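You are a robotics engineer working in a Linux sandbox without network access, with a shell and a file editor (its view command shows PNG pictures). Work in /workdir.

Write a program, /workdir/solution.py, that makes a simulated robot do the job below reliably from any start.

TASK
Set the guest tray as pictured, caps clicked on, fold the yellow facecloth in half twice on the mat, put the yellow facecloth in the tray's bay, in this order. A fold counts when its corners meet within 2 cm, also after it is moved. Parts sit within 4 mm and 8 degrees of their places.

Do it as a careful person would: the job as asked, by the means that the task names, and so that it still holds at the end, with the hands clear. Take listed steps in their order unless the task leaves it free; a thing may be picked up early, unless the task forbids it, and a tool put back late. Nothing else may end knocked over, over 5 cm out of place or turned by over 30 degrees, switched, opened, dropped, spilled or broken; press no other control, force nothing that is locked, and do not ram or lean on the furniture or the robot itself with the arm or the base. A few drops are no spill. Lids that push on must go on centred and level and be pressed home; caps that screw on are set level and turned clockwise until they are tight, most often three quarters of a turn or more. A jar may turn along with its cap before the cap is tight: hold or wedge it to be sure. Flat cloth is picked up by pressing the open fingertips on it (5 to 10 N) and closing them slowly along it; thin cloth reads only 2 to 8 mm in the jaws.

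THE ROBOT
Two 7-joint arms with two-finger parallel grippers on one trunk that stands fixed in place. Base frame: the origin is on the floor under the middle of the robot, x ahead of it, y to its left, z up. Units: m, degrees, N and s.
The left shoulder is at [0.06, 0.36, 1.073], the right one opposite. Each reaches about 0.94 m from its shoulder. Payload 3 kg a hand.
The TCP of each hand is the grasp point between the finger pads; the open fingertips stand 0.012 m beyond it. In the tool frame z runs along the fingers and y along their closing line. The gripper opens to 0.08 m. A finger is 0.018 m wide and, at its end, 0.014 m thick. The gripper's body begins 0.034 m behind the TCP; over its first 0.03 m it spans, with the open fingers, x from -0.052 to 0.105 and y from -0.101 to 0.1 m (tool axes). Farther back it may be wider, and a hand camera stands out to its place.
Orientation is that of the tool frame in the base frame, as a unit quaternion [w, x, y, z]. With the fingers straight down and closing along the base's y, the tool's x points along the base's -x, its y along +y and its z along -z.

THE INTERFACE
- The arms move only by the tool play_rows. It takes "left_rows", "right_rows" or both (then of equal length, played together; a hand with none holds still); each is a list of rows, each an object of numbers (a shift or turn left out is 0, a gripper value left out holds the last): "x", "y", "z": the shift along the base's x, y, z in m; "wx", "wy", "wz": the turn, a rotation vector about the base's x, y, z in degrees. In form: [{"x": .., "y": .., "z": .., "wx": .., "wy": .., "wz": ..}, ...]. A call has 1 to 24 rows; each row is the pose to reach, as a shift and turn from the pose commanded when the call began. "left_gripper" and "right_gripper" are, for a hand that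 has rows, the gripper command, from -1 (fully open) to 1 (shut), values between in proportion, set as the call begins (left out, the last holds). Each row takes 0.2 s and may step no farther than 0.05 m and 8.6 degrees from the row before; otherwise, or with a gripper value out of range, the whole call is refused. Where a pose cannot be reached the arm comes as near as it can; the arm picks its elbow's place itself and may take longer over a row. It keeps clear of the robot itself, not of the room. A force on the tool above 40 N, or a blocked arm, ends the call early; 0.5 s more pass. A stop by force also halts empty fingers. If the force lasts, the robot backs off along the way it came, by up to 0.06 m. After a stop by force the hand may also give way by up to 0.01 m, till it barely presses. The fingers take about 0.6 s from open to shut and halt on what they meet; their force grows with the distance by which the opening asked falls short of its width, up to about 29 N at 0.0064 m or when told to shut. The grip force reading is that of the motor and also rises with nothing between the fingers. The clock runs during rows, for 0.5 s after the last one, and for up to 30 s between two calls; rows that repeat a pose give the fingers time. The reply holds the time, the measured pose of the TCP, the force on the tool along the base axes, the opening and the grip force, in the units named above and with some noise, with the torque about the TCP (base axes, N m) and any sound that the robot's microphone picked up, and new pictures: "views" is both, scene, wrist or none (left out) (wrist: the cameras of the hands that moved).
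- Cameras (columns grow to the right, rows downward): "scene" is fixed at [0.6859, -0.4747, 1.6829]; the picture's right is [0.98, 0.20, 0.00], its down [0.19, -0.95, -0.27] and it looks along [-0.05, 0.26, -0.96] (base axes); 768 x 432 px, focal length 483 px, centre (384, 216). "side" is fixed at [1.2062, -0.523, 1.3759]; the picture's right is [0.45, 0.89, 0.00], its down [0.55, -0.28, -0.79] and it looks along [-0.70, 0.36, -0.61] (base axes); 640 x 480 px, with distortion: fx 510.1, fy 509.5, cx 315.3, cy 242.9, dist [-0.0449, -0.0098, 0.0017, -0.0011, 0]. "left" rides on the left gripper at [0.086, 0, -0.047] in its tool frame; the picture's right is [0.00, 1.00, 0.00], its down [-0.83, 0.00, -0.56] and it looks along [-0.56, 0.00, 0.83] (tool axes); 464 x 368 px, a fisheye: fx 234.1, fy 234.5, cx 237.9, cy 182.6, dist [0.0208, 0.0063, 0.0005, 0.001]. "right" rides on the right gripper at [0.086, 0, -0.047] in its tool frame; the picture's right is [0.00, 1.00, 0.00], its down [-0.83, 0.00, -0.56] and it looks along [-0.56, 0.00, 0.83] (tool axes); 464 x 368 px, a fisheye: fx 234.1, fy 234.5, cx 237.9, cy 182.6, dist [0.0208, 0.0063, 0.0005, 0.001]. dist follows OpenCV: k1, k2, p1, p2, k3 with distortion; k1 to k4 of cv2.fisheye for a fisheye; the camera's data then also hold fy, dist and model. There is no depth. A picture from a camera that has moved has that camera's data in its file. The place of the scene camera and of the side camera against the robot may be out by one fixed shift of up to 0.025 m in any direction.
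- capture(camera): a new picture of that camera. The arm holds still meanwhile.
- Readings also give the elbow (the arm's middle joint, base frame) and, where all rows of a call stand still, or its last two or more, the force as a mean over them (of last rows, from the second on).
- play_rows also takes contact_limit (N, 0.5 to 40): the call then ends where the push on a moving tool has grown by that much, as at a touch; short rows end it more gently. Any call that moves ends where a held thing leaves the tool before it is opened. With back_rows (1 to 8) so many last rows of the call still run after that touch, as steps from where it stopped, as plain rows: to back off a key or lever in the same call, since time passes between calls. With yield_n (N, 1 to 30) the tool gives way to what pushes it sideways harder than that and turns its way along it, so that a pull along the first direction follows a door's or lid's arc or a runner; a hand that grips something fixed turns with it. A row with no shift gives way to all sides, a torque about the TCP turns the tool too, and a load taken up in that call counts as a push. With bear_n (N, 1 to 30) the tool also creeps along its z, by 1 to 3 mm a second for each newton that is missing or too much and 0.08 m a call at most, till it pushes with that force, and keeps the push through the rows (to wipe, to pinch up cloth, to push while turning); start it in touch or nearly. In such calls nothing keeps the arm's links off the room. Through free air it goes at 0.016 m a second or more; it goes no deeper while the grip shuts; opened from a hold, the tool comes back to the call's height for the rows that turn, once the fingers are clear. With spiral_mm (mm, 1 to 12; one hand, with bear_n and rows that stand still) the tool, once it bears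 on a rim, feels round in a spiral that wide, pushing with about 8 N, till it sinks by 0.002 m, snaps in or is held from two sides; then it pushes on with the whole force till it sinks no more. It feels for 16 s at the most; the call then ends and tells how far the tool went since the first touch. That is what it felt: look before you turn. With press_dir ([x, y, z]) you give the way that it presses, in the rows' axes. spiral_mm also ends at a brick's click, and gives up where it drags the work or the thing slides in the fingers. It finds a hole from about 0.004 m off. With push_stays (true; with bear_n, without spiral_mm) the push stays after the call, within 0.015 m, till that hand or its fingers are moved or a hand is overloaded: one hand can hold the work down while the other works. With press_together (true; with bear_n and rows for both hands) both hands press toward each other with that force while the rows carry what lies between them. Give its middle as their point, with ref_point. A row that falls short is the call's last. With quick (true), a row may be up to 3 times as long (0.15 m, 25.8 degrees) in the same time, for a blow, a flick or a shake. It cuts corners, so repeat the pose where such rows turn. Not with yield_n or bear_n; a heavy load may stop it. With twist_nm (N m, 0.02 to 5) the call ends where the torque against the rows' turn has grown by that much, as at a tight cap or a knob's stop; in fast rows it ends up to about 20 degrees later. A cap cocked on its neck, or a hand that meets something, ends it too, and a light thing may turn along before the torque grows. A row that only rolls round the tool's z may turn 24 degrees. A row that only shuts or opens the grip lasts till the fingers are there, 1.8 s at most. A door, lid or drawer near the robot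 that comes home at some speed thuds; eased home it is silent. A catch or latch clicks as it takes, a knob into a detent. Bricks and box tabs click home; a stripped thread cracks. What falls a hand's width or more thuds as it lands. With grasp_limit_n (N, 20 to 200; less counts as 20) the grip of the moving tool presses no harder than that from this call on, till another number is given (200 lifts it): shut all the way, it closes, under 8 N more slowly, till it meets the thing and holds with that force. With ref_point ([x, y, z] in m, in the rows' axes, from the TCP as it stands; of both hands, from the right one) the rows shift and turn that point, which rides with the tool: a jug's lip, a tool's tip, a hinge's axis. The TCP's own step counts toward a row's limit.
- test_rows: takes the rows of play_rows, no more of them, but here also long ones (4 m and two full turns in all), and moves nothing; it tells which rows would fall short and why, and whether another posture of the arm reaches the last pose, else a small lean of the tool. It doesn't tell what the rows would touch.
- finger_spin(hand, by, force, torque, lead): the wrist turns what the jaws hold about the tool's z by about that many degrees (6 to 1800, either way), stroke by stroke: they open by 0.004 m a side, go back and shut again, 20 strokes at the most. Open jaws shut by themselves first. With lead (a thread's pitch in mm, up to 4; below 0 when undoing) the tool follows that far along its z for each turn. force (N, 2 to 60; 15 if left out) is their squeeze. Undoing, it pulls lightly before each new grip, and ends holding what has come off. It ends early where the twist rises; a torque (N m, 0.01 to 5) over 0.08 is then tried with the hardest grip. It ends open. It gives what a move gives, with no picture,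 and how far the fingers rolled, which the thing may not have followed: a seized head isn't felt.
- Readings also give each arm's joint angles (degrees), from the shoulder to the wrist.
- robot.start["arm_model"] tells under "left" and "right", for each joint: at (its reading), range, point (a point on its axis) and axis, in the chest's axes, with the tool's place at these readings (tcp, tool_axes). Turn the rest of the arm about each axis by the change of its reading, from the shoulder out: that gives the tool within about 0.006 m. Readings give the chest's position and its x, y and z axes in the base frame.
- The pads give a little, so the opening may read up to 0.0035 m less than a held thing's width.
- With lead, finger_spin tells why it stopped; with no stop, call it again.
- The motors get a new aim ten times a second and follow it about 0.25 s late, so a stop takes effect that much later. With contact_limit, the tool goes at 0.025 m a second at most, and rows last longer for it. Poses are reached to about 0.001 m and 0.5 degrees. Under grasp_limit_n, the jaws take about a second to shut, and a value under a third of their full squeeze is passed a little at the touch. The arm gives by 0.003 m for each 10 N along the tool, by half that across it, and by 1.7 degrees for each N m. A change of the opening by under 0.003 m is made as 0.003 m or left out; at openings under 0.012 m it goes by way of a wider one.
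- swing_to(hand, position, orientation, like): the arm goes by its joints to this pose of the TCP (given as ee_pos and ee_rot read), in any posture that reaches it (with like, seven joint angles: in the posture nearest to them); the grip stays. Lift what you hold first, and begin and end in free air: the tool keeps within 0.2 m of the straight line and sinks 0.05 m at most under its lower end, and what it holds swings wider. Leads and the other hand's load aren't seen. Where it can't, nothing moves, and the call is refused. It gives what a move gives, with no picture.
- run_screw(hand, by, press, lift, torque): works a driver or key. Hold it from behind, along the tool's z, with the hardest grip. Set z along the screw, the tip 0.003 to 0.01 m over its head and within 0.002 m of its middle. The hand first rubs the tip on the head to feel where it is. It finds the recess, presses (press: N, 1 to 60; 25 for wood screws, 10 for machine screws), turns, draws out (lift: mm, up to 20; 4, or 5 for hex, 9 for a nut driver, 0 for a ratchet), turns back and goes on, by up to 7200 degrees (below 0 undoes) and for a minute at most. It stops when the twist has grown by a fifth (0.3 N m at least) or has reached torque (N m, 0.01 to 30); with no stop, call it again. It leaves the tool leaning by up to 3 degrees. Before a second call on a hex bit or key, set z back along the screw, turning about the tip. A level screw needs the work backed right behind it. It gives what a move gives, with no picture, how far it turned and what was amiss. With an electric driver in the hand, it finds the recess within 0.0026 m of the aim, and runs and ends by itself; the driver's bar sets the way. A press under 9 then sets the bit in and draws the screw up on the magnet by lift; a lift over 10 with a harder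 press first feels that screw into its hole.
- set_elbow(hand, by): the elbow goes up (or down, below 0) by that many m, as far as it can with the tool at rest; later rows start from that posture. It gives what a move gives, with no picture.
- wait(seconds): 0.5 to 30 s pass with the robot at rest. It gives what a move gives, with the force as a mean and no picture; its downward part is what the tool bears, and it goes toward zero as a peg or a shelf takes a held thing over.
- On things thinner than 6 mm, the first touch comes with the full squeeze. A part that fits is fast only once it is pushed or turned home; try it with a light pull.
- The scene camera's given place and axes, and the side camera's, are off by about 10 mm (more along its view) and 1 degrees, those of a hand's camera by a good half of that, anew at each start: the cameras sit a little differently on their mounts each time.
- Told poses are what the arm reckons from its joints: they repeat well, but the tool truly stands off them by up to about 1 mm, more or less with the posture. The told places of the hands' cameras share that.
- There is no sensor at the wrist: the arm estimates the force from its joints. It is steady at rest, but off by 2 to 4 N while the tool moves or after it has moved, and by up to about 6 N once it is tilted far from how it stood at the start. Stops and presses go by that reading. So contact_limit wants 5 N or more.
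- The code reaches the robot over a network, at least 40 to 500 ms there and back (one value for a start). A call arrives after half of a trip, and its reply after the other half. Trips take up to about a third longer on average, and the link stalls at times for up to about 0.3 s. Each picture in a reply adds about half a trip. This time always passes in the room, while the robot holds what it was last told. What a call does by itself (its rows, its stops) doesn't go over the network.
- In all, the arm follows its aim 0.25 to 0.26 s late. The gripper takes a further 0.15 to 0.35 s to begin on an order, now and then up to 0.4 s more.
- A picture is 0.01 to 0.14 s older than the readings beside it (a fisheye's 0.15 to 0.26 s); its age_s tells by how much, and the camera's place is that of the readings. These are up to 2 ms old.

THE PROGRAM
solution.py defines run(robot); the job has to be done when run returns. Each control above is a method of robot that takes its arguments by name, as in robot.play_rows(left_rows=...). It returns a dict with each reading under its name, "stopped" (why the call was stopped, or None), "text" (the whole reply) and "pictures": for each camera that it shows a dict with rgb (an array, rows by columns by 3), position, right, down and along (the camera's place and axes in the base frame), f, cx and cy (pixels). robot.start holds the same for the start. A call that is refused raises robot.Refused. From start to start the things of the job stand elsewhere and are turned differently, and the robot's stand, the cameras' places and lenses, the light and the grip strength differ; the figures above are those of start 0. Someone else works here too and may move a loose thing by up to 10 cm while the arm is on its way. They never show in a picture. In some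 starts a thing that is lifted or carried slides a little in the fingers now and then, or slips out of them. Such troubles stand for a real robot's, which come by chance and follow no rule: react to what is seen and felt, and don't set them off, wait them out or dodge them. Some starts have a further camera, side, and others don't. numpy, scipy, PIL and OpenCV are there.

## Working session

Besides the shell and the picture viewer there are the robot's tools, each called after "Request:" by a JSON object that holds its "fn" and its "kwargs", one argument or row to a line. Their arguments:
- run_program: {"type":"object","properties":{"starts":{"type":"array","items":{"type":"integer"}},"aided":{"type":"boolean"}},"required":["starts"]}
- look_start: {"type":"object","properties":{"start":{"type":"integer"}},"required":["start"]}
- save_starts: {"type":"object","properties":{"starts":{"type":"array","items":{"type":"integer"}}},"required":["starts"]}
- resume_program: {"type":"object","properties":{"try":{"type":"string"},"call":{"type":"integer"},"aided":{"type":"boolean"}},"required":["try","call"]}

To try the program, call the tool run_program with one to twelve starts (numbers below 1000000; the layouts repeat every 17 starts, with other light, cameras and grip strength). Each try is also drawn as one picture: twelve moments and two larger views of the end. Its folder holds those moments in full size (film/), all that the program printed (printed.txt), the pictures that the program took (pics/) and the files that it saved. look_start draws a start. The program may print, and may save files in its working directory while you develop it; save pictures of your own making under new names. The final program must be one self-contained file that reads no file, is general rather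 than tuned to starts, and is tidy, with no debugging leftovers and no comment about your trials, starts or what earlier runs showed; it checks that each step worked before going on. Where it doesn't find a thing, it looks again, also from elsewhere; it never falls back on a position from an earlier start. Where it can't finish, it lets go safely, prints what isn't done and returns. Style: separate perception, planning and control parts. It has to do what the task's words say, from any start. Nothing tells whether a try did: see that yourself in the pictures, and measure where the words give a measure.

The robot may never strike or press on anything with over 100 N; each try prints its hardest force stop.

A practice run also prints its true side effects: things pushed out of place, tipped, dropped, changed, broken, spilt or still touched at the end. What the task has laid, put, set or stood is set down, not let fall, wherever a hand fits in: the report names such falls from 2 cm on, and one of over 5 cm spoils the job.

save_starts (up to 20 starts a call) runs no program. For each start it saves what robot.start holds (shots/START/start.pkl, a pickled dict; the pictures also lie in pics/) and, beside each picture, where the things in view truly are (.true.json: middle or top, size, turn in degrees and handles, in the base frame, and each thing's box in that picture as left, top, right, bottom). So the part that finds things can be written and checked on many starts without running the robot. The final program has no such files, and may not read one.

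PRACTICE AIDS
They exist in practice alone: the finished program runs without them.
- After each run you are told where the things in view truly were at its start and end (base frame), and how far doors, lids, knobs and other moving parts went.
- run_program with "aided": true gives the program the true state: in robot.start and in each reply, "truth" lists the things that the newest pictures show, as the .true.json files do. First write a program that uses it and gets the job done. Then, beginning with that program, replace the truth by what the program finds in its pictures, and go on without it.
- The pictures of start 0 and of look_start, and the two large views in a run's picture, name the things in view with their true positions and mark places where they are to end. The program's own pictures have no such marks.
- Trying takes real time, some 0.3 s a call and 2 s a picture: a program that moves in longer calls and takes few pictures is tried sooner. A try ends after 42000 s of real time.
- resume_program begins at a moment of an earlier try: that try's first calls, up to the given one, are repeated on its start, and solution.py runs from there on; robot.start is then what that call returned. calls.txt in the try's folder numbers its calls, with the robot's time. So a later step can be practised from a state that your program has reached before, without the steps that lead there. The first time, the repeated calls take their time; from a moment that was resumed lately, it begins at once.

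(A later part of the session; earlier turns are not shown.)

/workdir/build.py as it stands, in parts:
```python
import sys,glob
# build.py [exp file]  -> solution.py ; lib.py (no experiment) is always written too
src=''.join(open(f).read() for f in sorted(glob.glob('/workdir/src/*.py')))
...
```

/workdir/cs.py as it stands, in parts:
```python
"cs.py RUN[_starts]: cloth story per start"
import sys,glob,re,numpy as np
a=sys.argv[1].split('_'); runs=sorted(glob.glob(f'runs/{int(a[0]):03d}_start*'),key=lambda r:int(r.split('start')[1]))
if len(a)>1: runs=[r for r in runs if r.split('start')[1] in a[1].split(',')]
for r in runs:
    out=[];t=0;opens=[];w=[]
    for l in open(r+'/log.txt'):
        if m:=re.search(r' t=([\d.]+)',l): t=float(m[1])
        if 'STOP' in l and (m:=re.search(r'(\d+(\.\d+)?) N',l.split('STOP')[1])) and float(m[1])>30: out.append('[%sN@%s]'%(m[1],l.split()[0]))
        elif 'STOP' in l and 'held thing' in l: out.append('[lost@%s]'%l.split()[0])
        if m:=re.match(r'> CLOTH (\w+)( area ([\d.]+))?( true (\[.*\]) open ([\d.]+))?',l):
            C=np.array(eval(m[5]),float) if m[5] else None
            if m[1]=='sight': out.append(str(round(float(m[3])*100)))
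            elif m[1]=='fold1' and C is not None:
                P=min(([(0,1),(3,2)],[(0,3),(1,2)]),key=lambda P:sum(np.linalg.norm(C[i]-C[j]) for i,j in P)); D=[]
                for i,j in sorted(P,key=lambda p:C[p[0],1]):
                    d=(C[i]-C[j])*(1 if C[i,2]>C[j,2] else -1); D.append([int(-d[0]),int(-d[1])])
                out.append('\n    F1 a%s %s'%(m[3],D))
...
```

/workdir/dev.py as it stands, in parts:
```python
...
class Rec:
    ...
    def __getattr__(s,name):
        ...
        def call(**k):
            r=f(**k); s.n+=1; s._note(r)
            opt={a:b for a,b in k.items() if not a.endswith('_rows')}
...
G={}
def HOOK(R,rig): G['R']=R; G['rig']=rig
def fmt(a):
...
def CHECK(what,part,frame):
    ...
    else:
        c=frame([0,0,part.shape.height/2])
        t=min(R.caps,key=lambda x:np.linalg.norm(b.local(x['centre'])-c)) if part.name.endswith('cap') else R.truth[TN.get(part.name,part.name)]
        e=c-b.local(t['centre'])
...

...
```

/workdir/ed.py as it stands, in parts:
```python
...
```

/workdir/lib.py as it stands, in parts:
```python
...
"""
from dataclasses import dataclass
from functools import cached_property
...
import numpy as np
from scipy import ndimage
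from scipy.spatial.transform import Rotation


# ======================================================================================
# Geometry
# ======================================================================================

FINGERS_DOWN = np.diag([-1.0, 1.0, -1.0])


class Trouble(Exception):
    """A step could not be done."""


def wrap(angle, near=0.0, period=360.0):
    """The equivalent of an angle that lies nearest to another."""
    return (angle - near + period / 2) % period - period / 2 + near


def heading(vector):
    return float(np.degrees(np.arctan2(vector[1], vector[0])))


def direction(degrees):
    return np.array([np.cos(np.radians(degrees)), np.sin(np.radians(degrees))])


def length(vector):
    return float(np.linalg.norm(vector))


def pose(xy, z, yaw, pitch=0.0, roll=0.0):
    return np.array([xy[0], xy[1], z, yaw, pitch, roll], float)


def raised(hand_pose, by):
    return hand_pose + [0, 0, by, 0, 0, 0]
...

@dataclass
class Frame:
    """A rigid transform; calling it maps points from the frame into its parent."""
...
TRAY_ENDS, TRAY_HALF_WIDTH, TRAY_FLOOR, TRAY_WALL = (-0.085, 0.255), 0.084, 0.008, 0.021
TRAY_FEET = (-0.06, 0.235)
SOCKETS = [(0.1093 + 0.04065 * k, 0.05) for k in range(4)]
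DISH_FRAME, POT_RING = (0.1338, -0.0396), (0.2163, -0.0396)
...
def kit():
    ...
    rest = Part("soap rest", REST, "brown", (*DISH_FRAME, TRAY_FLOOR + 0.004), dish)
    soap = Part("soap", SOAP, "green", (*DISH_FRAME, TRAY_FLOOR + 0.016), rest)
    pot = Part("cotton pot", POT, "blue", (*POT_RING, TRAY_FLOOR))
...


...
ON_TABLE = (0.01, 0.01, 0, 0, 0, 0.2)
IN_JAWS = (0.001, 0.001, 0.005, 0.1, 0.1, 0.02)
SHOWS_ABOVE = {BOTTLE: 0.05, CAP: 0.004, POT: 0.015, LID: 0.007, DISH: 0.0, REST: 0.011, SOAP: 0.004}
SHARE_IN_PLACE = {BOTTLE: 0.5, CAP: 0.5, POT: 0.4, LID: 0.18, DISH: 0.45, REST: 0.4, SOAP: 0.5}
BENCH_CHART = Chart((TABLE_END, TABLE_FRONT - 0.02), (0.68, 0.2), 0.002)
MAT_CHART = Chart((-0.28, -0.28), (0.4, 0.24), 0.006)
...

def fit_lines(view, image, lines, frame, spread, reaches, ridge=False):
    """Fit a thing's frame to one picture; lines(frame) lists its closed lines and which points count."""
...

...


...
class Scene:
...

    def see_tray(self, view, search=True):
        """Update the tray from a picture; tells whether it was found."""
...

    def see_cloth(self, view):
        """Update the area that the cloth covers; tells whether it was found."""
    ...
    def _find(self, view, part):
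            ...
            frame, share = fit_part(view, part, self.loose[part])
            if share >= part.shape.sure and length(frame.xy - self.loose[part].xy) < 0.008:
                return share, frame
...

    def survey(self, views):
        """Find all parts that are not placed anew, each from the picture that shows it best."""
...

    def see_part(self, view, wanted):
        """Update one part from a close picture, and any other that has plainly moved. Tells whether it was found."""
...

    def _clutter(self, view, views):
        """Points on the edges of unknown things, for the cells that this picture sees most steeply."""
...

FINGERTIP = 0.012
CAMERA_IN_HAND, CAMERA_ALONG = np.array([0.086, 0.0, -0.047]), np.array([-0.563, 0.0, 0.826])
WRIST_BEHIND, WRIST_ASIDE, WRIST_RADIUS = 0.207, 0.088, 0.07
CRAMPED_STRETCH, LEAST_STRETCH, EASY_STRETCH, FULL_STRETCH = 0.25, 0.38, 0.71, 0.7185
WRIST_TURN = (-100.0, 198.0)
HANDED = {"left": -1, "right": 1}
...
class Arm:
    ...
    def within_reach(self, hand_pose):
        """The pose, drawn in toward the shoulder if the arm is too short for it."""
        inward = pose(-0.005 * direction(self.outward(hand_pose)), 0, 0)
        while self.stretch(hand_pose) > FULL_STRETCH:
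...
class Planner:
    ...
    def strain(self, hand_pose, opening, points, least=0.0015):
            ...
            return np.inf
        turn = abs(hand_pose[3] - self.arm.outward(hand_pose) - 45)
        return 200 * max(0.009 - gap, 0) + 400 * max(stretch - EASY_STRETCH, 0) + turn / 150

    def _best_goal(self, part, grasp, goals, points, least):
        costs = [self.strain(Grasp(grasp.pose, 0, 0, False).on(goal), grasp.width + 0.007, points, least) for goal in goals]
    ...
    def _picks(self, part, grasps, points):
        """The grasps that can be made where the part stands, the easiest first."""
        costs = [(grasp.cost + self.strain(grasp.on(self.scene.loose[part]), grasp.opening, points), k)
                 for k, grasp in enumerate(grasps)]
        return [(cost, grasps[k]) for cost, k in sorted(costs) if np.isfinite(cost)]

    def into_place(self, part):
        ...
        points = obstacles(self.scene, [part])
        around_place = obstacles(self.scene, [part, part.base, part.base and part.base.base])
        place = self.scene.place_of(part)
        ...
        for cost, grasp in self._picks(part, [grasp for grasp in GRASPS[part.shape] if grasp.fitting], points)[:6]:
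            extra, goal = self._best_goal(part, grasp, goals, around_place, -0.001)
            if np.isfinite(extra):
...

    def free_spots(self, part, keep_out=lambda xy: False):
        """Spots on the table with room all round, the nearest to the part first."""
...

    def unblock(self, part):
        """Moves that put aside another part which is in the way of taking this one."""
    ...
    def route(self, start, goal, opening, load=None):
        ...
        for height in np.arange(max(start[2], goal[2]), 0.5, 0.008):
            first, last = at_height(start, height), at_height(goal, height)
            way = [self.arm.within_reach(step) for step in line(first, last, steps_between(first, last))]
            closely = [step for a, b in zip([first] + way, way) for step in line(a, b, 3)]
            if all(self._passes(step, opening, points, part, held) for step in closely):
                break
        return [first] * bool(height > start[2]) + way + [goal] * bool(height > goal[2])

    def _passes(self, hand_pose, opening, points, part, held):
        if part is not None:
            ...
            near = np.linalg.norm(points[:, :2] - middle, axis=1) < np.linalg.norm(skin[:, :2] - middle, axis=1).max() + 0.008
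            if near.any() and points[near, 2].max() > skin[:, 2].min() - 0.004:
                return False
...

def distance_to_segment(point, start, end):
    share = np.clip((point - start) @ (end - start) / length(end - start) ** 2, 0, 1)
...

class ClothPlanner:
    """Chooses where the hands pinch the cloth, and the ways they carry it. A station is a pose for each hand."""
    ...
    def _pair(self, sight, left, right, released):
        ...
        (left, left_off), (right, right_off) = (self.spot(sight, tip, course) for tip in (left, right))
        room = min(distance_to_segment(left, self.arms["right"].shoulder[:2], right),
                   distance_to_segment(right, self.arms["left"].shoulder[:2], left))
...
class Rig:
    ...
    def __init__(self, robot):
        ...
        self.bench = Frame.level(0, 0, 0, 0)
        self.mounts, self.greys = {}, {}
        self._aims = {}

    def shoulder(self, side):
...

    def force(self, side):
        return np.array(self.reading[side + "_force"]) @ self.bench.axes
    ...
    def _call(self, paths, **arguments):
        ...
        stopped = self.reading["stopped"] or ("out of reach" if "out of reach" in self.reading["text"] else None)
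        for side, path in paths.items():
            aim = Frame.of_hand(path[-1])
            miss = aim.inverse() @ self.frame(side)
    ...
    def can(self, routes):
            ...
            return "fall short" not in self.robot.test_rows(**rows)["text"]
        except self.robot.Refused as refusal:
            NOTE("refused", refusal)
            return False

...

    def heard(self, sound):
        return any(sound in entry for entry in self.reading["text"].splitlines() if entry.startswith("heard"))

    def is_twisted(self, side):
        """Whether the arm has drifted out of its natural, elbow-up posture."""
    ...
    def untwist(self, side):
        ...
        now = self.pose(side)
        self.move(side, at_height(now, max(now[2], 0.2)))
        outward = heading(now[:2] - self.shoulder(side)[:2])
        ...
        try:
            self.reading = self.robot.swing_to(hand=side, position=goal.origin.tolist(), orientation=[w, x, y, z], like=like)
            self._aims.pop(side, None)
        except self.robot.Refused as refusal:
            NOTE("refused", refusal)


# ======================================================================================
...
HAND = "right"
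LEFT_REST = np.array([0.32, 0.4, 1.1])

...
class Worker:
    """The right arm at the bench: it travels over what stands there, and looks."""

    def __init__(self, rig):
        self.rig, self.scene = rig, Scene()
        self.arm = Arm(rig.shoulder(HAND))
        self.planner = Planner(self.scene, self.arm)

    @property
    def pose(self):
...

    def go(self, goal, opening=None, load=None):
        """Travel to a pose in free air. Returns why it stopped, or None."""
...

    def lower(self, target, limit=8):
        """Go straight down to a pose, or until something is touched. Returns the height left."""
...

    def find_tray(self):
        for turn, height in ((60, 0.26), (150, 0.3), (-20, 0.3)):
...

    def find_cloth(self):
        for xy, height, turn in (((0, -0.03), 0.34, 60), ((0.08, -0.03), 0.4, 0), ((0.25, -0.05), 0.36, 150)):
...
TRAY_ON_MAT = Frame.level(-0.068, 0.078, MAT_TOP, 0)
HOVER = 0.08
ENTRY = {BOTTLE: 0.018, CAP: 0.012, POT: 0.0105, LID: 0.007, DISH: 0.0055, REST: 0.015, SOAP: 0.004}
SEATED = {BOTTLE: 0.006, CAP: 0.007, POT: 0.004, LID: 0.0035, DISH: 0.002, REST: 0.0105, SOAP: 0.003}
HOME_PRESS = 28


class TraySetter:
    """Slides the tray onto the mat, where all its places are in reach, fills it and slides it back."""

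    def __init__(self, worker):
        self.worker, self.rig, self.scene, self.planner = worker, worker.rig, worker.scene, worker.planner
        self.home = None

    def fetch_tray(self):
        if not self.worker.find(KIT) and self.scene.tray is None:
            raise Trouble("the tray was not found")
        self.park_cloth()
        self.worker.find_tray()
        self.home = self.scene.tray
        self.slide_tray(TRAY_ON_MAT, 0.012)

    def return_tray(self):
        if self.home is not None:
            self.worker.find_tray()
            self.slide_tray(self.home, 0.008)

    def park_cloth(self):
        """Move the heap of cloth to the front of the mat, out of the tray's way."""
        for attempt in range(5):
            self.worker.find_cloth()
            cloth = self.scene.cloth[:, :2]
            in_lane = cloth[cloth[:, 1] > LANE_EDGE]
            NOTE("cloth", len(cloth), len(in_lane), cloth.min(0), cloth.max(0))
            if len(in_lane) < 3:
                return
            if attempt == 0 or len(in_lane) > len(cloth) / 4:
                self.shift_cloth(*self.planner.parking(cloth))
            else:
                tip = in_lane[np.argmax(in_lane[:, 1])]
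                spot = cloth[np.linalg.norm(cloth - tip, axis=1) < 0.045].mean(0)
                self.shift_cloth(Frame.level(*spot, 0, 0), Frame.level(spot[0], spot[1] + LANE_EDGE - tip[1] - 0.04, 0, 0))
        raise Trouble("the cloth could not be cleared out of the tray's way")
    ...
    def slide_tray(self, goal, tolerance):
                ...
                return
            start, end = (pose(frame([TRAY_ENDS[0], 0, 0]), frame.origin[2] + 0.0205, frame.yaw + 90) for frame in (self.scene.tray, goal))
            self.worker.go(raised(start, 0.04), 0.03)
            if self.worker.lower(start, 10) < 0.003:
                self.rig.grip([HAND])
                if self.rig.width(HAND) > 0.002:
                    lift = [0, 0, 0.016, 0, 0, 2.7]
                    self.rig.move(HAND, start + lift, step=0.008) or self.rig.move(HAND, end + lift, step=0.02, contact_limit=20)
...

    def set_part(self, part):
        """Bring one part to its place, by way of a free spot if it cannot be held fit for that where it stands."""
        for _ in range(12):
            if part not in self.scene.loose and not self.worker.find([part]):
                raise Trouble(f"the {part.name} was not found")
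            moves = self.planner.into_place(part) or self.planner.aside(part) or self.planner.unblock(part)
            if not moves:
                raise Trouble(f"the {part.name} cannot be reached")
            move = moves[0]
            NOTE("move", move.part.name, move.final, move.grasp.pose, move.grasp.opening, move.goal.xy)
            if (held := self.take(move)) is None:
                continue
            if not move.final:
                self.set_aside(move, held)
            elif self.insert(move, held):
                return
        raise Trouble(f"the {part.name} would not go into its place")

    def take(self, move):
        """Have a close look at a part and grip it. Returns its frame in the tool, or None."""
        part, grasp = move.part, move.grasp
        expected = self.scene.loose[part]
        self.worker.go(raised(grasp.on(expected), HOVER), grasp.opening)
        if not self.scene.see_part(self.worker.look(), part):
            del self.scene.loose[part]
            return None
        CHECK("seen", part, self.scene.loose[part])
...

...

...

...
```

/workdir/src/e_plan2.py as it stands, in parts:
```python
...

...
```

View /workdir/v/a.png

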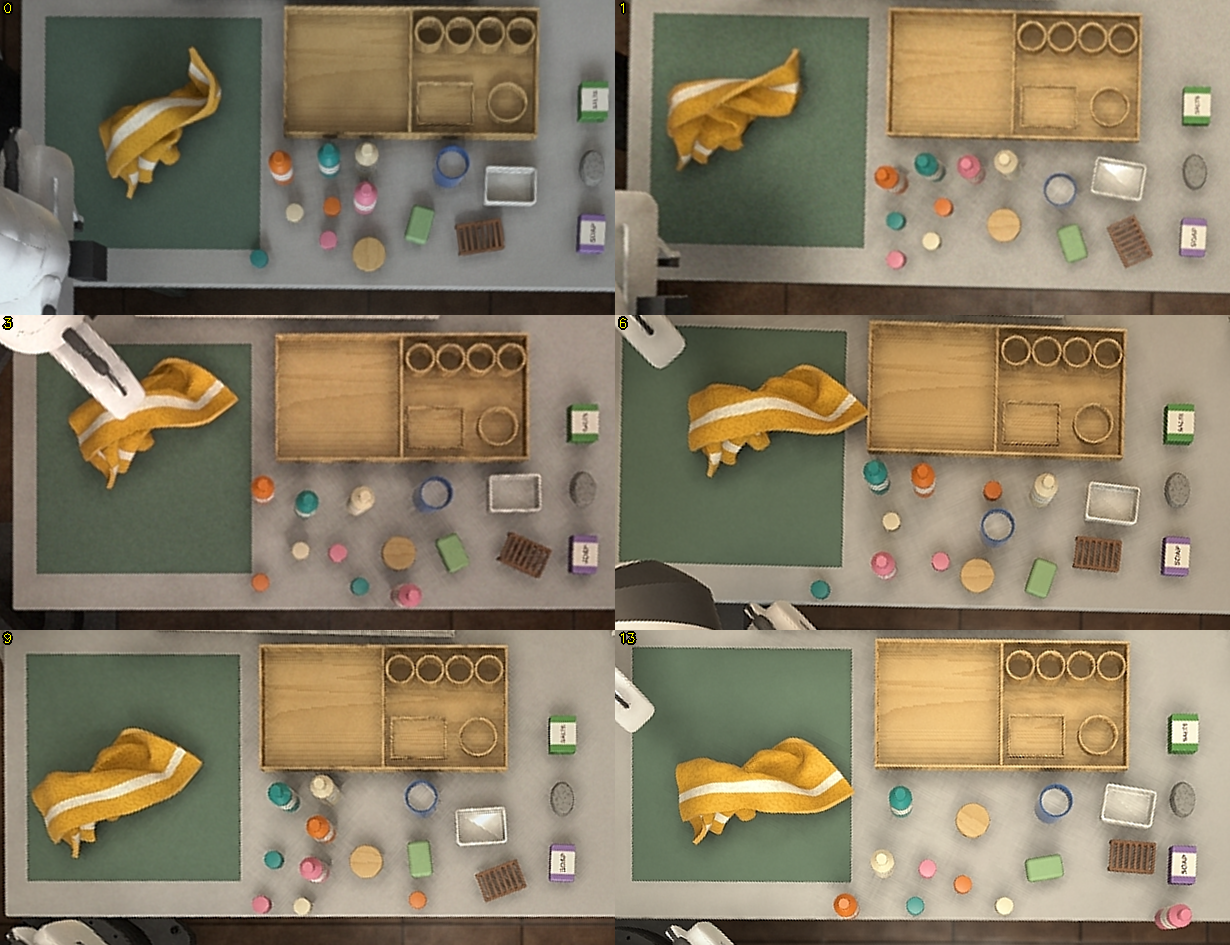

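```bash
cd /workdir && cp -r src /tmp/src_before_038 && python - <<'E'
from ed import *
sub('a_base.py','from scipy import ndimage\n','from scipy import ndimage, optimize\n',
'''def pose(xy, z''','''def distance_to_segment(points, start, end):
    shares = np.clip((points - start) @ (end - start) / length(end - start) ** 2, 0, 1)
    return np.linalg.norm(start + np.multiply.outer(shares, end - start) - points, axis=-1)


def pose(xy, z''')
between('e_plan2.py','def distance_to_segment','class ClothPlanner','')
sub('a_kit.py','TRAY_FLOOR + 0.016), rest)','TRAY_FLOOR + 0.016), dish)',
'TRAY_FEET = (-0.06, 0.235)\n','TRAY_FEET, TRAY_HOLDERS = (-0.06, 0.235), (0.16, 0.0, TRAY_WALL)\n')
sub('c_find.py','IN_JAWS = (0.001, 0.001, 0.005, 0.1, 0.1, 0.02)\n','',
'''def fit_lines(view''','''def true_up(mount, landmarks):
    """Correct a camera's mount so that each landmark is seen on one spot from all sides.

    A landmark is a list of sightings, each the camera's frame and the point at which it was seen.
    """
    spread = np.repeat([0.002, 0.005], 3)

    def misses(values):
        scatter = []
        for sightings in landmarks:
            spots = []
            for camera, point in sightings:
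                moved = camera @ Frame.of_step(values * spread)
                ray = moved.axes @ camera.local(point)
                spots.append(moved.xy + ray[:2] * (point[2] - moved.origin[2]) / ray[2])
            scatter.append(np.ravel(spots - np.mean(spots, axis=0)) / 0.0003)
        return np.concatenate([values, *scatter])

    landmarks = [sightings for sightings in landmarks
                 if len(sightings) > 1 and np.ptp([point for _, point in sightings], axis=0).max() < 0.007]
    return mount @ Frame.of_step(optimize.least_squares(misses, np.zeros(6)).x * spread)


def fit_lines(view''')
between('c_find.py','    def see_tray(self','    def see_cloth','''    def _fit_tray(self, view):
        hidden = np.zeros(view.light.shape, np.uint8)
        for part, frame in self.frames().items():
            hidden |= silhouette(view, frame(part.shape.skin)) * (part in self.placed)
        return fit_tray(view, self.tray, hidden)

    def see_tray(self, view):
        """Update the tray from a picture; tells whether it was found."""
        frame, share = self._fit_tray(view) if self.tray else (None, 0.0)
        if share < 0.6:
            frame, share = max((frame, share), search_tray(view, self.ground), key=lambda fit: fit[1])
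        NOTE("tray share", share)
        if share >= 0.45:
            self.expect_tray(frame.xy, frame.yaw)
        return share >= 0.45

    def tray_stays(self, view):
        """Whether a close picture shows the tray where it is thought to be."""
        frame, share = self._fit_tray(view)
        NOTE("tray stays", share, frame(TRAY_HOLDERS) - self.tray(TRAY_HOLDERS))
        return share > 0.35 and length(frame(TRAY_HOLDERS) - self.tray(TRAY_HOLDERS)) < 0.004

    def see_placed(self, view, part):
        """Update a part that should be in its place; tells whether it is. If it is seen beside that, it is loose again."""
        place = self.place_of(part)
        frame, share = fit_part(view, part, place, above=SHOWS_ABOVE[part.shape])
        error = place.inverse() @ frame
        NOTE("see_placed", part.name, share, error.xy, error.yaw)
        if share < SHARE_IN_PLACE[part.shape]:
            return False
        self.forget(part)
        if length(error.xy) < LEEWAY[part.shape] and abs(error.yaw) < 5:
            self.placed[part] = self.tray.inverse() @ frame
        else:
            self.loose[part] = frame
        return part in self.placed

    def forget(self, part):
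        self.loose.pop(part, None)
        self.placed.pop(part, None)

''')
sub('c_find.py','BENCH_CHART =','LEEWAY = {BOTTLE: 0.004, CAP: 0.004, POT: 0.004, LID: 0.004, DISH: 0.003, REST: 0.003, SOAP: 0.0025}\nBENCH_CHART =',
'if share >= part.shape.sure and length(frame.xy - self.loose[part].xy) < 0.008:','if share >= 0.75 * part.shape.sure and length(frame.xy - self.loose[part].xy) < (0.008 if share >= part.shape.sure else 0.004):')
between('c_find.py','    def see_part(self','    def _clutter','''    def see_part(self, view, part):
        """Update a loose part from a picture; tells whether it was found."""
        match = self._find(view, part)
        if match:
            self.loose[part] = match[1]
        return match is not None

    def see_changes(self, view):
        """Update the loose parts that have plainly been moved."""
        for part in self.loose:
            match = self._find(view, part)
            if match and match[0] > max(0.85, part.shape.sure) and length(match[1].xy - self.loose[part].xy) > 0.008:
                NOTE("moved", part.name, match[0], self.loose[part].xy, match[1].xy)
                self.loose[part] = match[1]

''')
sub('e_plan.py','''@dataclass
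class Arm:''','''def overhead(xy, height, yaw):
    """A hand pose whose camera is straight above a spot."""
    return viewpoint(xy + height / 4 * direction(yaw), height, yaw, -20)


@dataclass
class Arm:''',
'''        costs = [(grasp.cost + self.strain(grasp.on(self.scene.loose[part]), grasp.opening, points), k)
                 for k, grasp in enumerate(grasps)]
        return [(cost, grasps[k]) for cost, k in sorted(costs) if np.isfinite(cost)]
''','''        frame, picks = self.scene.loose[part], []
        for grasp in grasps:
            if np.isfinite(cost := grasp.cost + self.strain(grasp.on(frame), grasp.opening, points)):
                camera = Frame.of_hand(raised(grasp.on(frame), HOVER))(CAMERA_IN_HAND)
                hidden = distance_to_segment(points, frame([0, 0, part.shape.height]), camera).min() < 0.012
                picks.append((cost + 2 * hidden, grasp))
        return sorted(picks, key=lambda pick: pick[0])
''','"""The grasps that can be made where the part stands, the easiest first."""','"""The grasps that can be made where the part stands, the easiest first: those with a free view of it."""',
'FINGERTIP = 0.012\n','FINGERTIP, HOVER = 0.012, 0.08\n')
between('e_plan.py','    def free_spots(self','    def unblock','''    def free_spots(self, part, near, keep_out):
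        """Spots on the table with room all round, the nearest first."""
        points = np.vstack([obstacles(self.scene, [part])[len(BOARD):], self.scene.cloth])[::3, :2]
        spots = [xy for xy in Chart((0.2, TABLE_FRONT + 0.07), (0.5, 0.1), 0.02).xy.reshape(-1, 2)
                 if not self.scene.over_tray(xy, 0.03) and not keep_out(xy)
                 and self.arm.stretch(pose(xy, 0.02, 0)) < EASY_STRETCH - 0.04]
        room = [np.linalg.norm(points - xy, axis=1).min() - part.shape.radius for xy in spots]
        costs = [length(xy - near) + 6 * max(0.055 - gap, 0) for xy, gap in zip(spots, room)]
        return [spots[k] for k in np.argsort(costs) if room[k] > 0.012]

    def resting(self, part, grasp, frame, keep_out=lambda xy: False):
        """The move that puts a held part from that frame on a free spot where it can be gripped fit for its place, or None."""
        points = obstacles(self.scene, [part])
        fitting = [other for other in GRASPS[part.shape] if other.fitting]
        yaws = [frame.yaw + turn for turn in (0, -30, 30)] if part.shape.is_round else [wrap(yaw, frame.yaw, 180) for yaw in (0, 90)]
        for xy in self.free_spots(part, frame.xy, keep_out)[:80:2]:
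            goals = [goal for goal in (Frame.level(*xy, 0, yaw) for yaw in yaws)
                     if any(self.strain(other.on(goal), other.opening, points, 0.006) < 2 for other in fitting)]
            if goals and np.isfinite((best := self._best_goal(grasp, goals, points, 0.006))[0]):
                return Move(part, grasp, best[1], False)
        return None

    def aside(self, part, keep_out=lambda xy: False):
        """Moves that put the part on a free spot in easy reach."""
        picks = self._picks(part, GRASPS[part.shape], obstacles(self.scene, [part]))[:4]
        return [move for _, grasp in picks if (move := self.resting(part, grasp, self.scene.loose[part], keep_out))]

''')
sub('e_plan.py','def _best_goal(self, part, grasp,','def _best_goal(self, grasp,','self._best_goal(part, grasp, goals, around_place','self._best_goal(grasp, goals, around_place',
'[part, part.base, part.base and part.base.base]','[part, part.base]',
'skin[:, 2].min() - 0.004:','skin[:, 2].min() - 0.014:',
'''            first, last = at_height(start, height), at_height(goal, height)
            way = [self.arm.within_reach(step) for step in line(first, last, steps_between(first, last))]
            closely = [step for a, b in zip([first] + way, way) for step in line(a, b, 3)]
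            if all(self._passes(step, opening, points, part, held) for step in closely):
                break
        return [first] * bool(height > start[2]) + way + [goal] * bool(height > goal[2])
''','''            first, last = at_height(start, height), at_height(goal, height)
            way = [self.arm.within_reach(step) for step in [first] + line(first, last, steps_between(first, last))]
            closely = [step for a, b in zip(way, way[1:]) for step in line(a, b, 3)]
            if all(self._passes(step, opening, points, part, held) for step in closely):
                break
        up = [self.arm.within_reach(step) for step in line(start, first, steps_between(start, first))]
        return up * bool(height > start[2]) + way[1:] + [goal] * bool(height > goal[2])
''',
'''        """The pose, drawn in toward the shoulder if the arm is too short for it."""
''','''        """The pose, drawn in toward the shoulder if the arm is too short for it, or eased if the arm would be cramped."""
        if self.stretch(hand_pose) < CRAMPED_STRETCH:
            return self.eased(hand_pose)
''')
sub('e_plan2.py','distance_to_segment(left, self.arms["right"].shoulder[:2], right)','distance_to_segment(left, self.arms["right"].shoulder[:2], right)')
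sub('f_rig.py','''        self.mounts, self.greys = {}, {}
''','''        self.mounts, self.greys = {}, {}
        self.snaps = 0
''','''        for side, path in paths.items():
            aim =''','''        self.snaps += any(entry.startswith("heard") and ("snap" in entry or "click" in entry)
                          for entry in self.reading["text"].splitlines())
        for side, path in paths.items():
            aim =''')
between('f_rig.py','    def heard(self','    def is_twisted','')
between('g_worker.py','    def go(self','    def lower','''    def go(self, goal, opening=None):
        """Travel to a pose in free air, by way of a higher one if the way is blocked. Returns why it stopped, or None."""
        wound = self.arm.wound(goal)
        goal = goal if wound is None else wound
        stopped = None
        for _ in range(2):
            if self.load is None and (stopped or self.rig.is_twisted(HAND)):
                self.rig.untwist(HAND)
            elif stopped:
                self.rise(0.05)
            route = self.planner.route(self.pose, goal, max(opening or 0, self.rig.width(HAND)), self.load)
            stopped = self.rig.move(HAND, *route, opening=None if self.load else opening, hold=1)
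            if not stopped or "left the tool" in stopped:
                break
        return stopped

    def rise(self, by):
        return self.rig.move(HAND, self.arm.within_reach(raised(self.pose, by)), step=0.025, hold=1)

''')
sub('g_worker.py','''        self.planner = Planner(self.scene, self.arm)
''','''        self.planner = Planner(self.scene, self.arm)
        self.load = None
''','''it travels over what stands there, and looks."""''','''it travels over what stands there, and looks.

    Its load is the part that it holds, with that part's frame in the tool.
    """''','''    def survey(self''','''    def look_overhead(self, xy, height, yaw):
        self.go(self.arm.within_reach(overhead(xy, height, yaw)), FULL_OPENING)
        return self.look()

    def survey(self''')
between('g_worker.py','    def find_tray(self','    def find_cloth','''    def look_at_tray(self, turn, height=0.24):
        """A picture from straight above the tray's holders if the tray is found in it, else None."""
        spot = self.scene.tray(TRAY_HOLDERS)[:2]
        view = self.look_overhead(spot, height, self.arm.outward(spot) + turn)
        return view if self.scene.see_tray(view) else None

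    def find_tray(self):
        """Locate the tray from straight above, following it if it has been moved. Returns the picture."""
        for height in (0.24, 0.24, 0.36, 0.24):
            spot = self.scene.tray(TRAY_HOLDERS)[:2]
            is_far = self.arm.stretch(overhead(spot, height, self.arm.outward(spot) + WORKING_TURN)) > FULL_STRETCH
            view = self.look_at_tray(170 if is_far else WORKING_TURN, height)
            CHECK("tray", None, self.scene.tray)
            if view and length(self.scene.tray(TRAY_HOLDERS)[:2] - spot) < 0.03:
                return view
        raise Trouble("the tray was not found")

    def true_up_camera(self):
        """Look at a cap and at the tray from three sides each, to take the last error out of the camera's mount."""
        caps = [part for part in self.scene.loose if part.shape is CAP]
        on_cap, on_tray = [], []
        for cap in sorted(caps, key=lambda part: (part.colour == "cream", self.scene.loose[part].xy[0]))[:1]:
            for turn in (WORKING_TURN - 110, WORKING_TURN, WORKING_TURN + 110):
                xy = self.scene.loose[cap].xy
                self.go(pose(xy, HOVER + 0.025, self.arm.outward(xy) + turn), FULL_OPENING)
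                if self.scene.see_part(view := self.look(), cap):
                    on_cap.append((view.frame, self.scene.loose[cap]([0, 0, CAP.height / 2])))
        for turn in (WORKING_TURN + 110, WORKING_TURN - 90, WORKING_TURN):
            if view := self.look_at_tray(turn):
                on_tray.append((view.frame, self.scene.tray(TRAY_HOLDERS)))
        NOTE("sightings", *[1000 * (np.array([p for _, p in s]) - s[0][1])[1:, :2].ravel().round(4) for s in (on_cap, on_tray) if s])
        self.rig.mounts[HAND] = true_up(self.rig.mounts[HAND], [on_cap, on_tray])
        self.find_tray()

''')
sub('g_worker.py','LEFT_REST = np','LEFT_REST = np')
sub('e_plan.py','WRIST_TURN = (-100.0, 198.0)','WRIST_TURN, WORKING_TURN = (-100.0, 198.0), 45.0','self.arm.outward(hand_pose) - 45)','self.arm.outward(hand_pose) - WORKING_TURN)')
sub('i_cloth.py','''            self.worker.go(self.worker.arm.within_reach(viewpoint(spot + height / 4 * direction(yaw), height, yaw, -20)), FULL_OPENING)
            view = self.worker.look()
''','''            view = self.worker.look_overhead(spot, height, yaw)
''','for _ in range(2):\n            NOTE("round")','for _ in range(ROUNDS):\n            NOTE("round")','SLIDE_PRESS = 6\n','SLIDE_PRESS, ROUNDS = 6, 3\n')

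between('h_tray.py','HOVER = 0.08','    def park_cloth','''ENTRY = {BOTTLE: 0.018, CAP: 0.012, POT: 0.0105, LID: 0.007, DISH: 0.0055, REST: 0.015, SOAP: 0.004}
INSIDE = {BOTTLE: 0.014, CAP: 0.008, POT: 0.007, LID: 0.004, DISH: 0.003, REST: 0.0115, SOAP: 0.012}
HOME_PRESS = 28


class TraySetter:
    """Slides the tray onto the mat, where all its places are in reach, fills it and slides it back."""

    def __init__(self, worker):
        self.worker, self.rig, self.scene, self.planner = worker, worker.rig, worker.scene, worker.planner

    def set_tray(self):
        """Returns the parts that are not in their places at the end."""
        if not self.worker.find(KIT) and self.scene.tray is None:
            raise Trouble("the tray was not found")
        self.worker.find_tray()
        home = self.scene.tray
        for attempt in range(2):
            try:
                self.fetch_tray()
                if attempt == 0:
                    self.worker.true_up_camera()
                self.fill_tray()
            finally:
                self.slide_tray(home, 0.006)
            if self.missing() or self.is_undisturbed():
                break
        return self.missing()

    def missing(self):
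        return [part for part in KIT if part not in self.scene.placed]

    def is_undisturbed(self):
        """Look at the placed parts once more."""
        view = self.worker.find_tray()
        for part in KIT:
            if part in self.scene.placed and part.shape is SOAP:
                self.scene.see_placed(view, part)
        return not self.missing()

    def fetch_tray(self):
        self.park_cloth()
        for _ in range(4):
            in_lane = [part for part, frame in self.scene.loose.items()
                       if frame.xy[1] + part.shape.radius > LANE_EDGE + 0.01 and not self.scene.over_tray(frame.xy)]
            moves = [move for part in in_lane for move in self.planner.aside(part, lambda xy: xy[1] > LANE_EDGE - 0.04)]
            if not moves:
                break
            self.make(moves[0])
        self.slide_tray(TRAY_ON_MAT, 0.012)

    def fill_tray(self):
        for part in KIT + KIT:
            if part not in self.scene.placed and (part.base is None or part.base in self.scene.placed):
                self.set_part(part)

''')
sub('h_tray.py','frame.origin[2] + 0.0205','frame.origin[2] + 0.0222','lift = [0, 0, 0.016, 0, 0, 2.7]','lift = [0, 0, 0.014, 0, 0, 2.4]',
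'''            self.worker.go(raised(start, 0.04), 0.03)
            if self.worker.lower(start, 10) < 0.003:''','''            self.worker.go(raised(start, 0.05), 0.03)
            if self.worker.lower(start, 10) < 0.003:''')
between('h_tray.py','    def set_part(self',None,'''    def set_part(self, part):
        """Bring one part to its place, by way of a free spot if it cannot be held fit for that where it stands."""
        for _ in range(10):
            if part not in self.scene.loose and not self.worker.find([part]):
                return
            moves = self.planner.into_place(part) or self.planner.aside(part) or self.planner.unblock(part)
            if moves:
                self.make(moves[0])
            if not moves or part in self.scene.placed:
                return

    def make(self, move):
        """Carry out a move as far as it goes; the scene tells how it has ended."""
        NOTE("move", move.part.name, move.final, move.grasp.pose, move.grasp.opening, move.goal.xy)
        if self.take(move):
            self.insert(move) if move.final else self.set_aside(move)

    def take(self, move):
        """Have a close look at a part and grip it. Tells whether it is held."""
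        part, grasp = move.part, move.grasp
        expected = self.scene.loose[part]
        self.worker.go(raised(grasp.on(expected), HOVER), grasp.opening)
        view = self.worker.look()
        self.scene.see_changes(view)
        if not self.scene.see_part(view, part):
            self.scene.forget(part)
            return False
        CHECK("seen", part, self.scene.loose[part])
        change = expected.inverse() @ self.scene.loose[part]
        if length(change.xy) > 0.008 or (not part.shape.is_round and abs(change.yaw) > 6):
            return False
        target = grasp.on(expected @ Frame.level(*change.origin, 0 if part.shape.is_round else change.yaw))
        if self.worker.lower(target, 10) < 0.002:
            self.rig.grip([HAND])
            if self.holds(grasp):
                off = self.rig.frame(HAND).local(target[:3]) * [1, 0, 1]
                self.worker.load = part, Frame(off, np.eye(3)) @ grasp.held()
                self.scene.forget(part)
                return True
            self.rig.grip([HAND], grasp.opening)
        self.worker.rise(HOVER)
        return False

    def holds(self, grasp):
        return max(grasp.width - 0.0045, 0.0008) < self.rig.width(HAND) < grasp.width + 0.003

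    def hand_for(self, frame):
        """The pose of the hand that puts its load at that frame."""
        return (frame @ self.worker.load[1].inverse()).hand_pose(self.worker.pose[3])

    def carry(self, move, frame, height):
        """Bring the held part so high over a frame. Tells whether it is still in the hand."""
        self.worker.go(raised(self.hand_for(frame), height))
        if self.holds(move.grasp):
            return True
        NOTE("dropped", move.part.name)
        self.let_go(move)
        self.scene.see_part(self.worker.look_overhead(self.worker.pose[:2], 0.24, self.worker.pose[3]), move.part)
        return False

    def let_go(self, move, rise=0.04):
        self.rig.grip([HAND], min(move.grasp.width + 0.007, FULL_OPENING))
        self.worker.load = None
        self.worker.rise(rise)

    def set_aside(self, move):
        if self.carry(move, move.goal, 0.022):
            self.worker.lower(raised(self.hand_for(move.goal), -0.002), 7)
            self.scene.loose[move.part] = move.goal
            self.let_go(move)

    def insert(self, move):
        """Put a held part into its place and see that it sits there; if it will not go in, put it down to be gripped anew."""
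        part = move.part
        turn = self.scene.place_of(part).inverse() @ move.goal
        snaps = self.rig.snaps
        for attempt in range(2):
            if not self.carry(move, self.scene.place_of(part) @ turn, ENTRY[part.shape] + 0.022):
                return
            CHECK("held", part, self.rig.frame(HAND) @ self.worker.load[1])
            CHECK("place", part, self.scene.place_of(part))
            if (attempt or self.scene.tray_stays(self.worker.look())) and self.seat(move, self.scene.place_of(part) @ turn):
                self.let_go(move)
                if part.shape is CAP and self.rig.snaps == snaps:
                    self.press_on(part)
                self.inspect(part)
                if part.shape is CAP and self.rig.snaps == snaps and part in self.scene.placed:
                    self.scene.loose[part] = self.scene.tray @ self.scene.placed.pop(part)
                return
            self.worker.find_tray()
        frame = self.scene.place_of(part) @ turn
        self.set_aside(self.planner.resting(part, move.grasp, frame) or Move(part, move.grasp, self.scene.tray @ Frame.level(0, 0, TRAY_FLOOR, turn.yaw), False))

    def seat(self, move, place):
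        """Lower a held part into its holder, feeling for the way in if it meets the rim. Tells whether it went in."""
        shape, target = move.part.shape, self.hand_for(place)
        gap = self.worker.lower(raised(target, -0.002), 7) - 0.002
        NOTE("gap", gap)
        if gap > INSIDE[shape] and self.holds(move.grasp):
            self.rig.stay([HAND], 3, bear_n=9, spiral_mm=4)
            gap = self.worker.pose[2] - target[2]
            NOTE("gap after spiral", gap)
        if gap <= INSIDE[shape] and shape in (CAP, LID):
            self.rig.stay([HAND], 8, bear_n=HOME_PRESS)
            gap = self.worker.pose[2] - target[2]
            NOTE("gap after press", gap)
        return -0.012 < gap <= INSIDE[shape]

    def press_on(self, part):
        """Press a part home with the shut fingertips."""
        top = self.scene.place_of(part)([0, 0, part.shape.height + FINGERTIP])
        self.rig.grip([HAND])
        self.worker.lower(pose(top, top[2], self.worker.pose[3]), 7)
        self.rig.stay([HAND], 10, bear_n=30)
        NOTE("gap after push", self.worker.pose[2] - top[2])
        self.worker.rise(0.03)

    def inspect(self, part):
        """Look whether a part sits in its place: from above, and if it does not show there, from two sides."""
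        NOTE("inspect", part.name)
        self.scene.see_placed(self.worker.find_tray(), part)
        for turn in (WORKING_TURN, WORKING_TURN + 60):
            if part not in self.scene.frames():
                top = self.scene.place_of(part)([0, 0, part.shape.height + HOVER])
                self.worker.go(pose(top, top[2], self.worker.arm.outward(top) + turn), FULL_OPENING)
                self.scene.see_placed(self.worker.look(), part)
        CHECK("placed", part, self.scene.frames().get(part, self.scene.place_of(part)))
''')
sub('h_tray.py','def let_go(self, move, rise=0.04):','def let_go(self, move):','self.worker.rise(rise)','self.worker.rise(0.045)')
open('src/j_run.py','w').write('''

# ======================================================================================
# The whole job
# ======================================================================================

def withdraw(rig):
    """Lower whatever a hand still holds until it touches, let go and take both hands clear."""
    for side in HANDED:
        if rig.holds_something(side):
            rig.move(side, at_height(rig.pose(side), 0.03), step=0.02, contact_limit=7)
            rig.grip([side], min(rig.width(side) + 0.02, FULL_OPENING))
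        rig.move(side, Arm(rig.shoulder(side), side).within_reach(at_height(rig.pose(side), max(rig.pose(side)[2], 0.22))))


def run(robot):
    rig = Rig(robot)
    HOOK(rig)
    to_do = ["set the tray", "fold the facecloth and put it in the bay"]
    try:
        find_mat(rig)
        rest_left_arm(rig)
        calibrate_hand_camera(rig)
        worker = Worker(rig)
        to_do[:1] = [f"put the {part.name} in its place" for part in TraySetter(worker).set_tray()]
        STAGE("tray")
        Folder(worker).fold_and_stow()
        to_do.pop()
    except (Trouble, robot.Refused) as trouble:
        print(f"Stopped: {trouble}.")
    withdraw(rig)
    print(f"Not done: {'; '.join(to_do)}." if to_do else "The tray is set and the folded facecloth lies in its bay.")
''')
sub('f_rig.py','    def force(self','''    def holds_something(self, side):
        return self.width(side) > 0.001 and self.reading[side + "_finger_force"] > 10

    def force(self''')
sub('./dev.py',"def HOOK(R,rig): G['R']=R; G['rig']=rig","""def HOOK(rig): rig.robot=G['R']=Rec(rig.robot); G['rig']=rig
def STAGE(name):
    log('> STAGE',name)
    if G.get('stop')==name: raise G['Trouble']('dev stop')""",
"""    else:
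        c=frame([0,0,part.shape.height/2])""","""    elif what=='place':
        log('> CHECK place',part.name,'at',np.round(frame.origin*1000,1)); return
    else:
        c=frame([0,0,part.shape.height/2])""")
open('build.py','w').write('''import sys,glob,re
# build.py [exp file | dev]  -> solution.py ; no argument: the final file without hooks. lib.py is always written
src=''.join(open(f).read() for f in sorted(glob.glob('/workdir/src/*.py')))
open('/workdir/lib.py','w').write(src)
if len(sys.argv)>1: src+="\\n\\nimport sys; sys.path.insert(0,'/workdir')\\nfrom dev import *\\nG['Trouble']=Trouble\\n"+(open(sys.argv[1]).read() if sys.argv[1]!='dev' else '')
else:
    src=''.join(l for l in src.splitlines(True) if not re.match(r'\\s*(NOTE|CHECK|MISS|CLOTH|HOOK|STAGE)\\(|\\s*self\\.debug',l))
    assert not re.search(r'\\b(NOTE|CHECK|MISS|CLOTH|HOOK|STAGE)\\(',src)
compile(src,'solution.py','exec')
open('/workdir/solution.py','w').write(src)
''')
sub('f_rig.py','''        except self.robot.Refused as refusal:
            NOTE("refused", refusal)
            return False''','''        except self.robot.Refused:
            return False''','''        try:
            self.reading = self.robot.swing_to(hand=side, position=goal.origin.tolist(), orientation=[w, x, y, z], like=like)
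            self._aims.pop(side, None)
        except self.robot.Refused as refusal:
            NOTE("refused", refusal)
''','''        with suppress(self.robot.Refused):
            self.reading = self.robot.swing_to(hand=side, position=goal.origin.tolist(), orientation=[w, x, y, z], like=like)
            self._aims.pop(side, None)
''','self.move(side, at_height(now, max(now[2], 0.2)))','self.move(side, Arm(self.shoulder(side), side).within_reach(at_height(now, max(now[2], 0.2))))')
sub('a_base.py','from dataclasses','from contextlib import suppress\nfrom dataclasses')
sub('i_cloth.py','taut = self.follow','self.follow','span(), bool(taut), ','span(), ')
sub('./dev.py',"r=f(**k); s.n+=1","""try: r=f(**k)
            except s.Refused as e: log(' REFUSED',name,e); raise
            s.n+=1""")
open('exp/tray.py','w').write("G['stop']='tray'\n")
E
python build.py && python -m pyflakes solution.py 2>&1 | head; python build.py dev && grep -n "rise(0.012)" src/*.py
```

```text
python3.13: No module named pyflakes
```

```bash
cd /workdir && python - <<'E'
from ed import *
sub('h_tray.py','''            try:
                self.fetch_tray()
                if attempt == 0:
                    self.worker.true_up_camera()
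                self.fill_tray()
            finally:
                self.slide_tray(home, 0.006)
''','''            self.fetch_tray()
            if attempt == 0:
                self.worker.true_up_camera()
            self.fill_tray()
            self.slide_tray(home, 0.006)
''')
sub('i_cloth.py','''            if any(flap.whole < TUCKED''','''            NOTE("M across", fold.layers == 4 and [round(1000 * v) for f in [sight.flap(way - 90, way, sight)] for v in (f.top, f.whole)])
            if any(flap.whole < TUCKED''')
sub('e_plan2.py','(("right", 0.45),)','(("right", 0.55),)')
E
python build.py exp/tray.py
```

```text
(no output)
```

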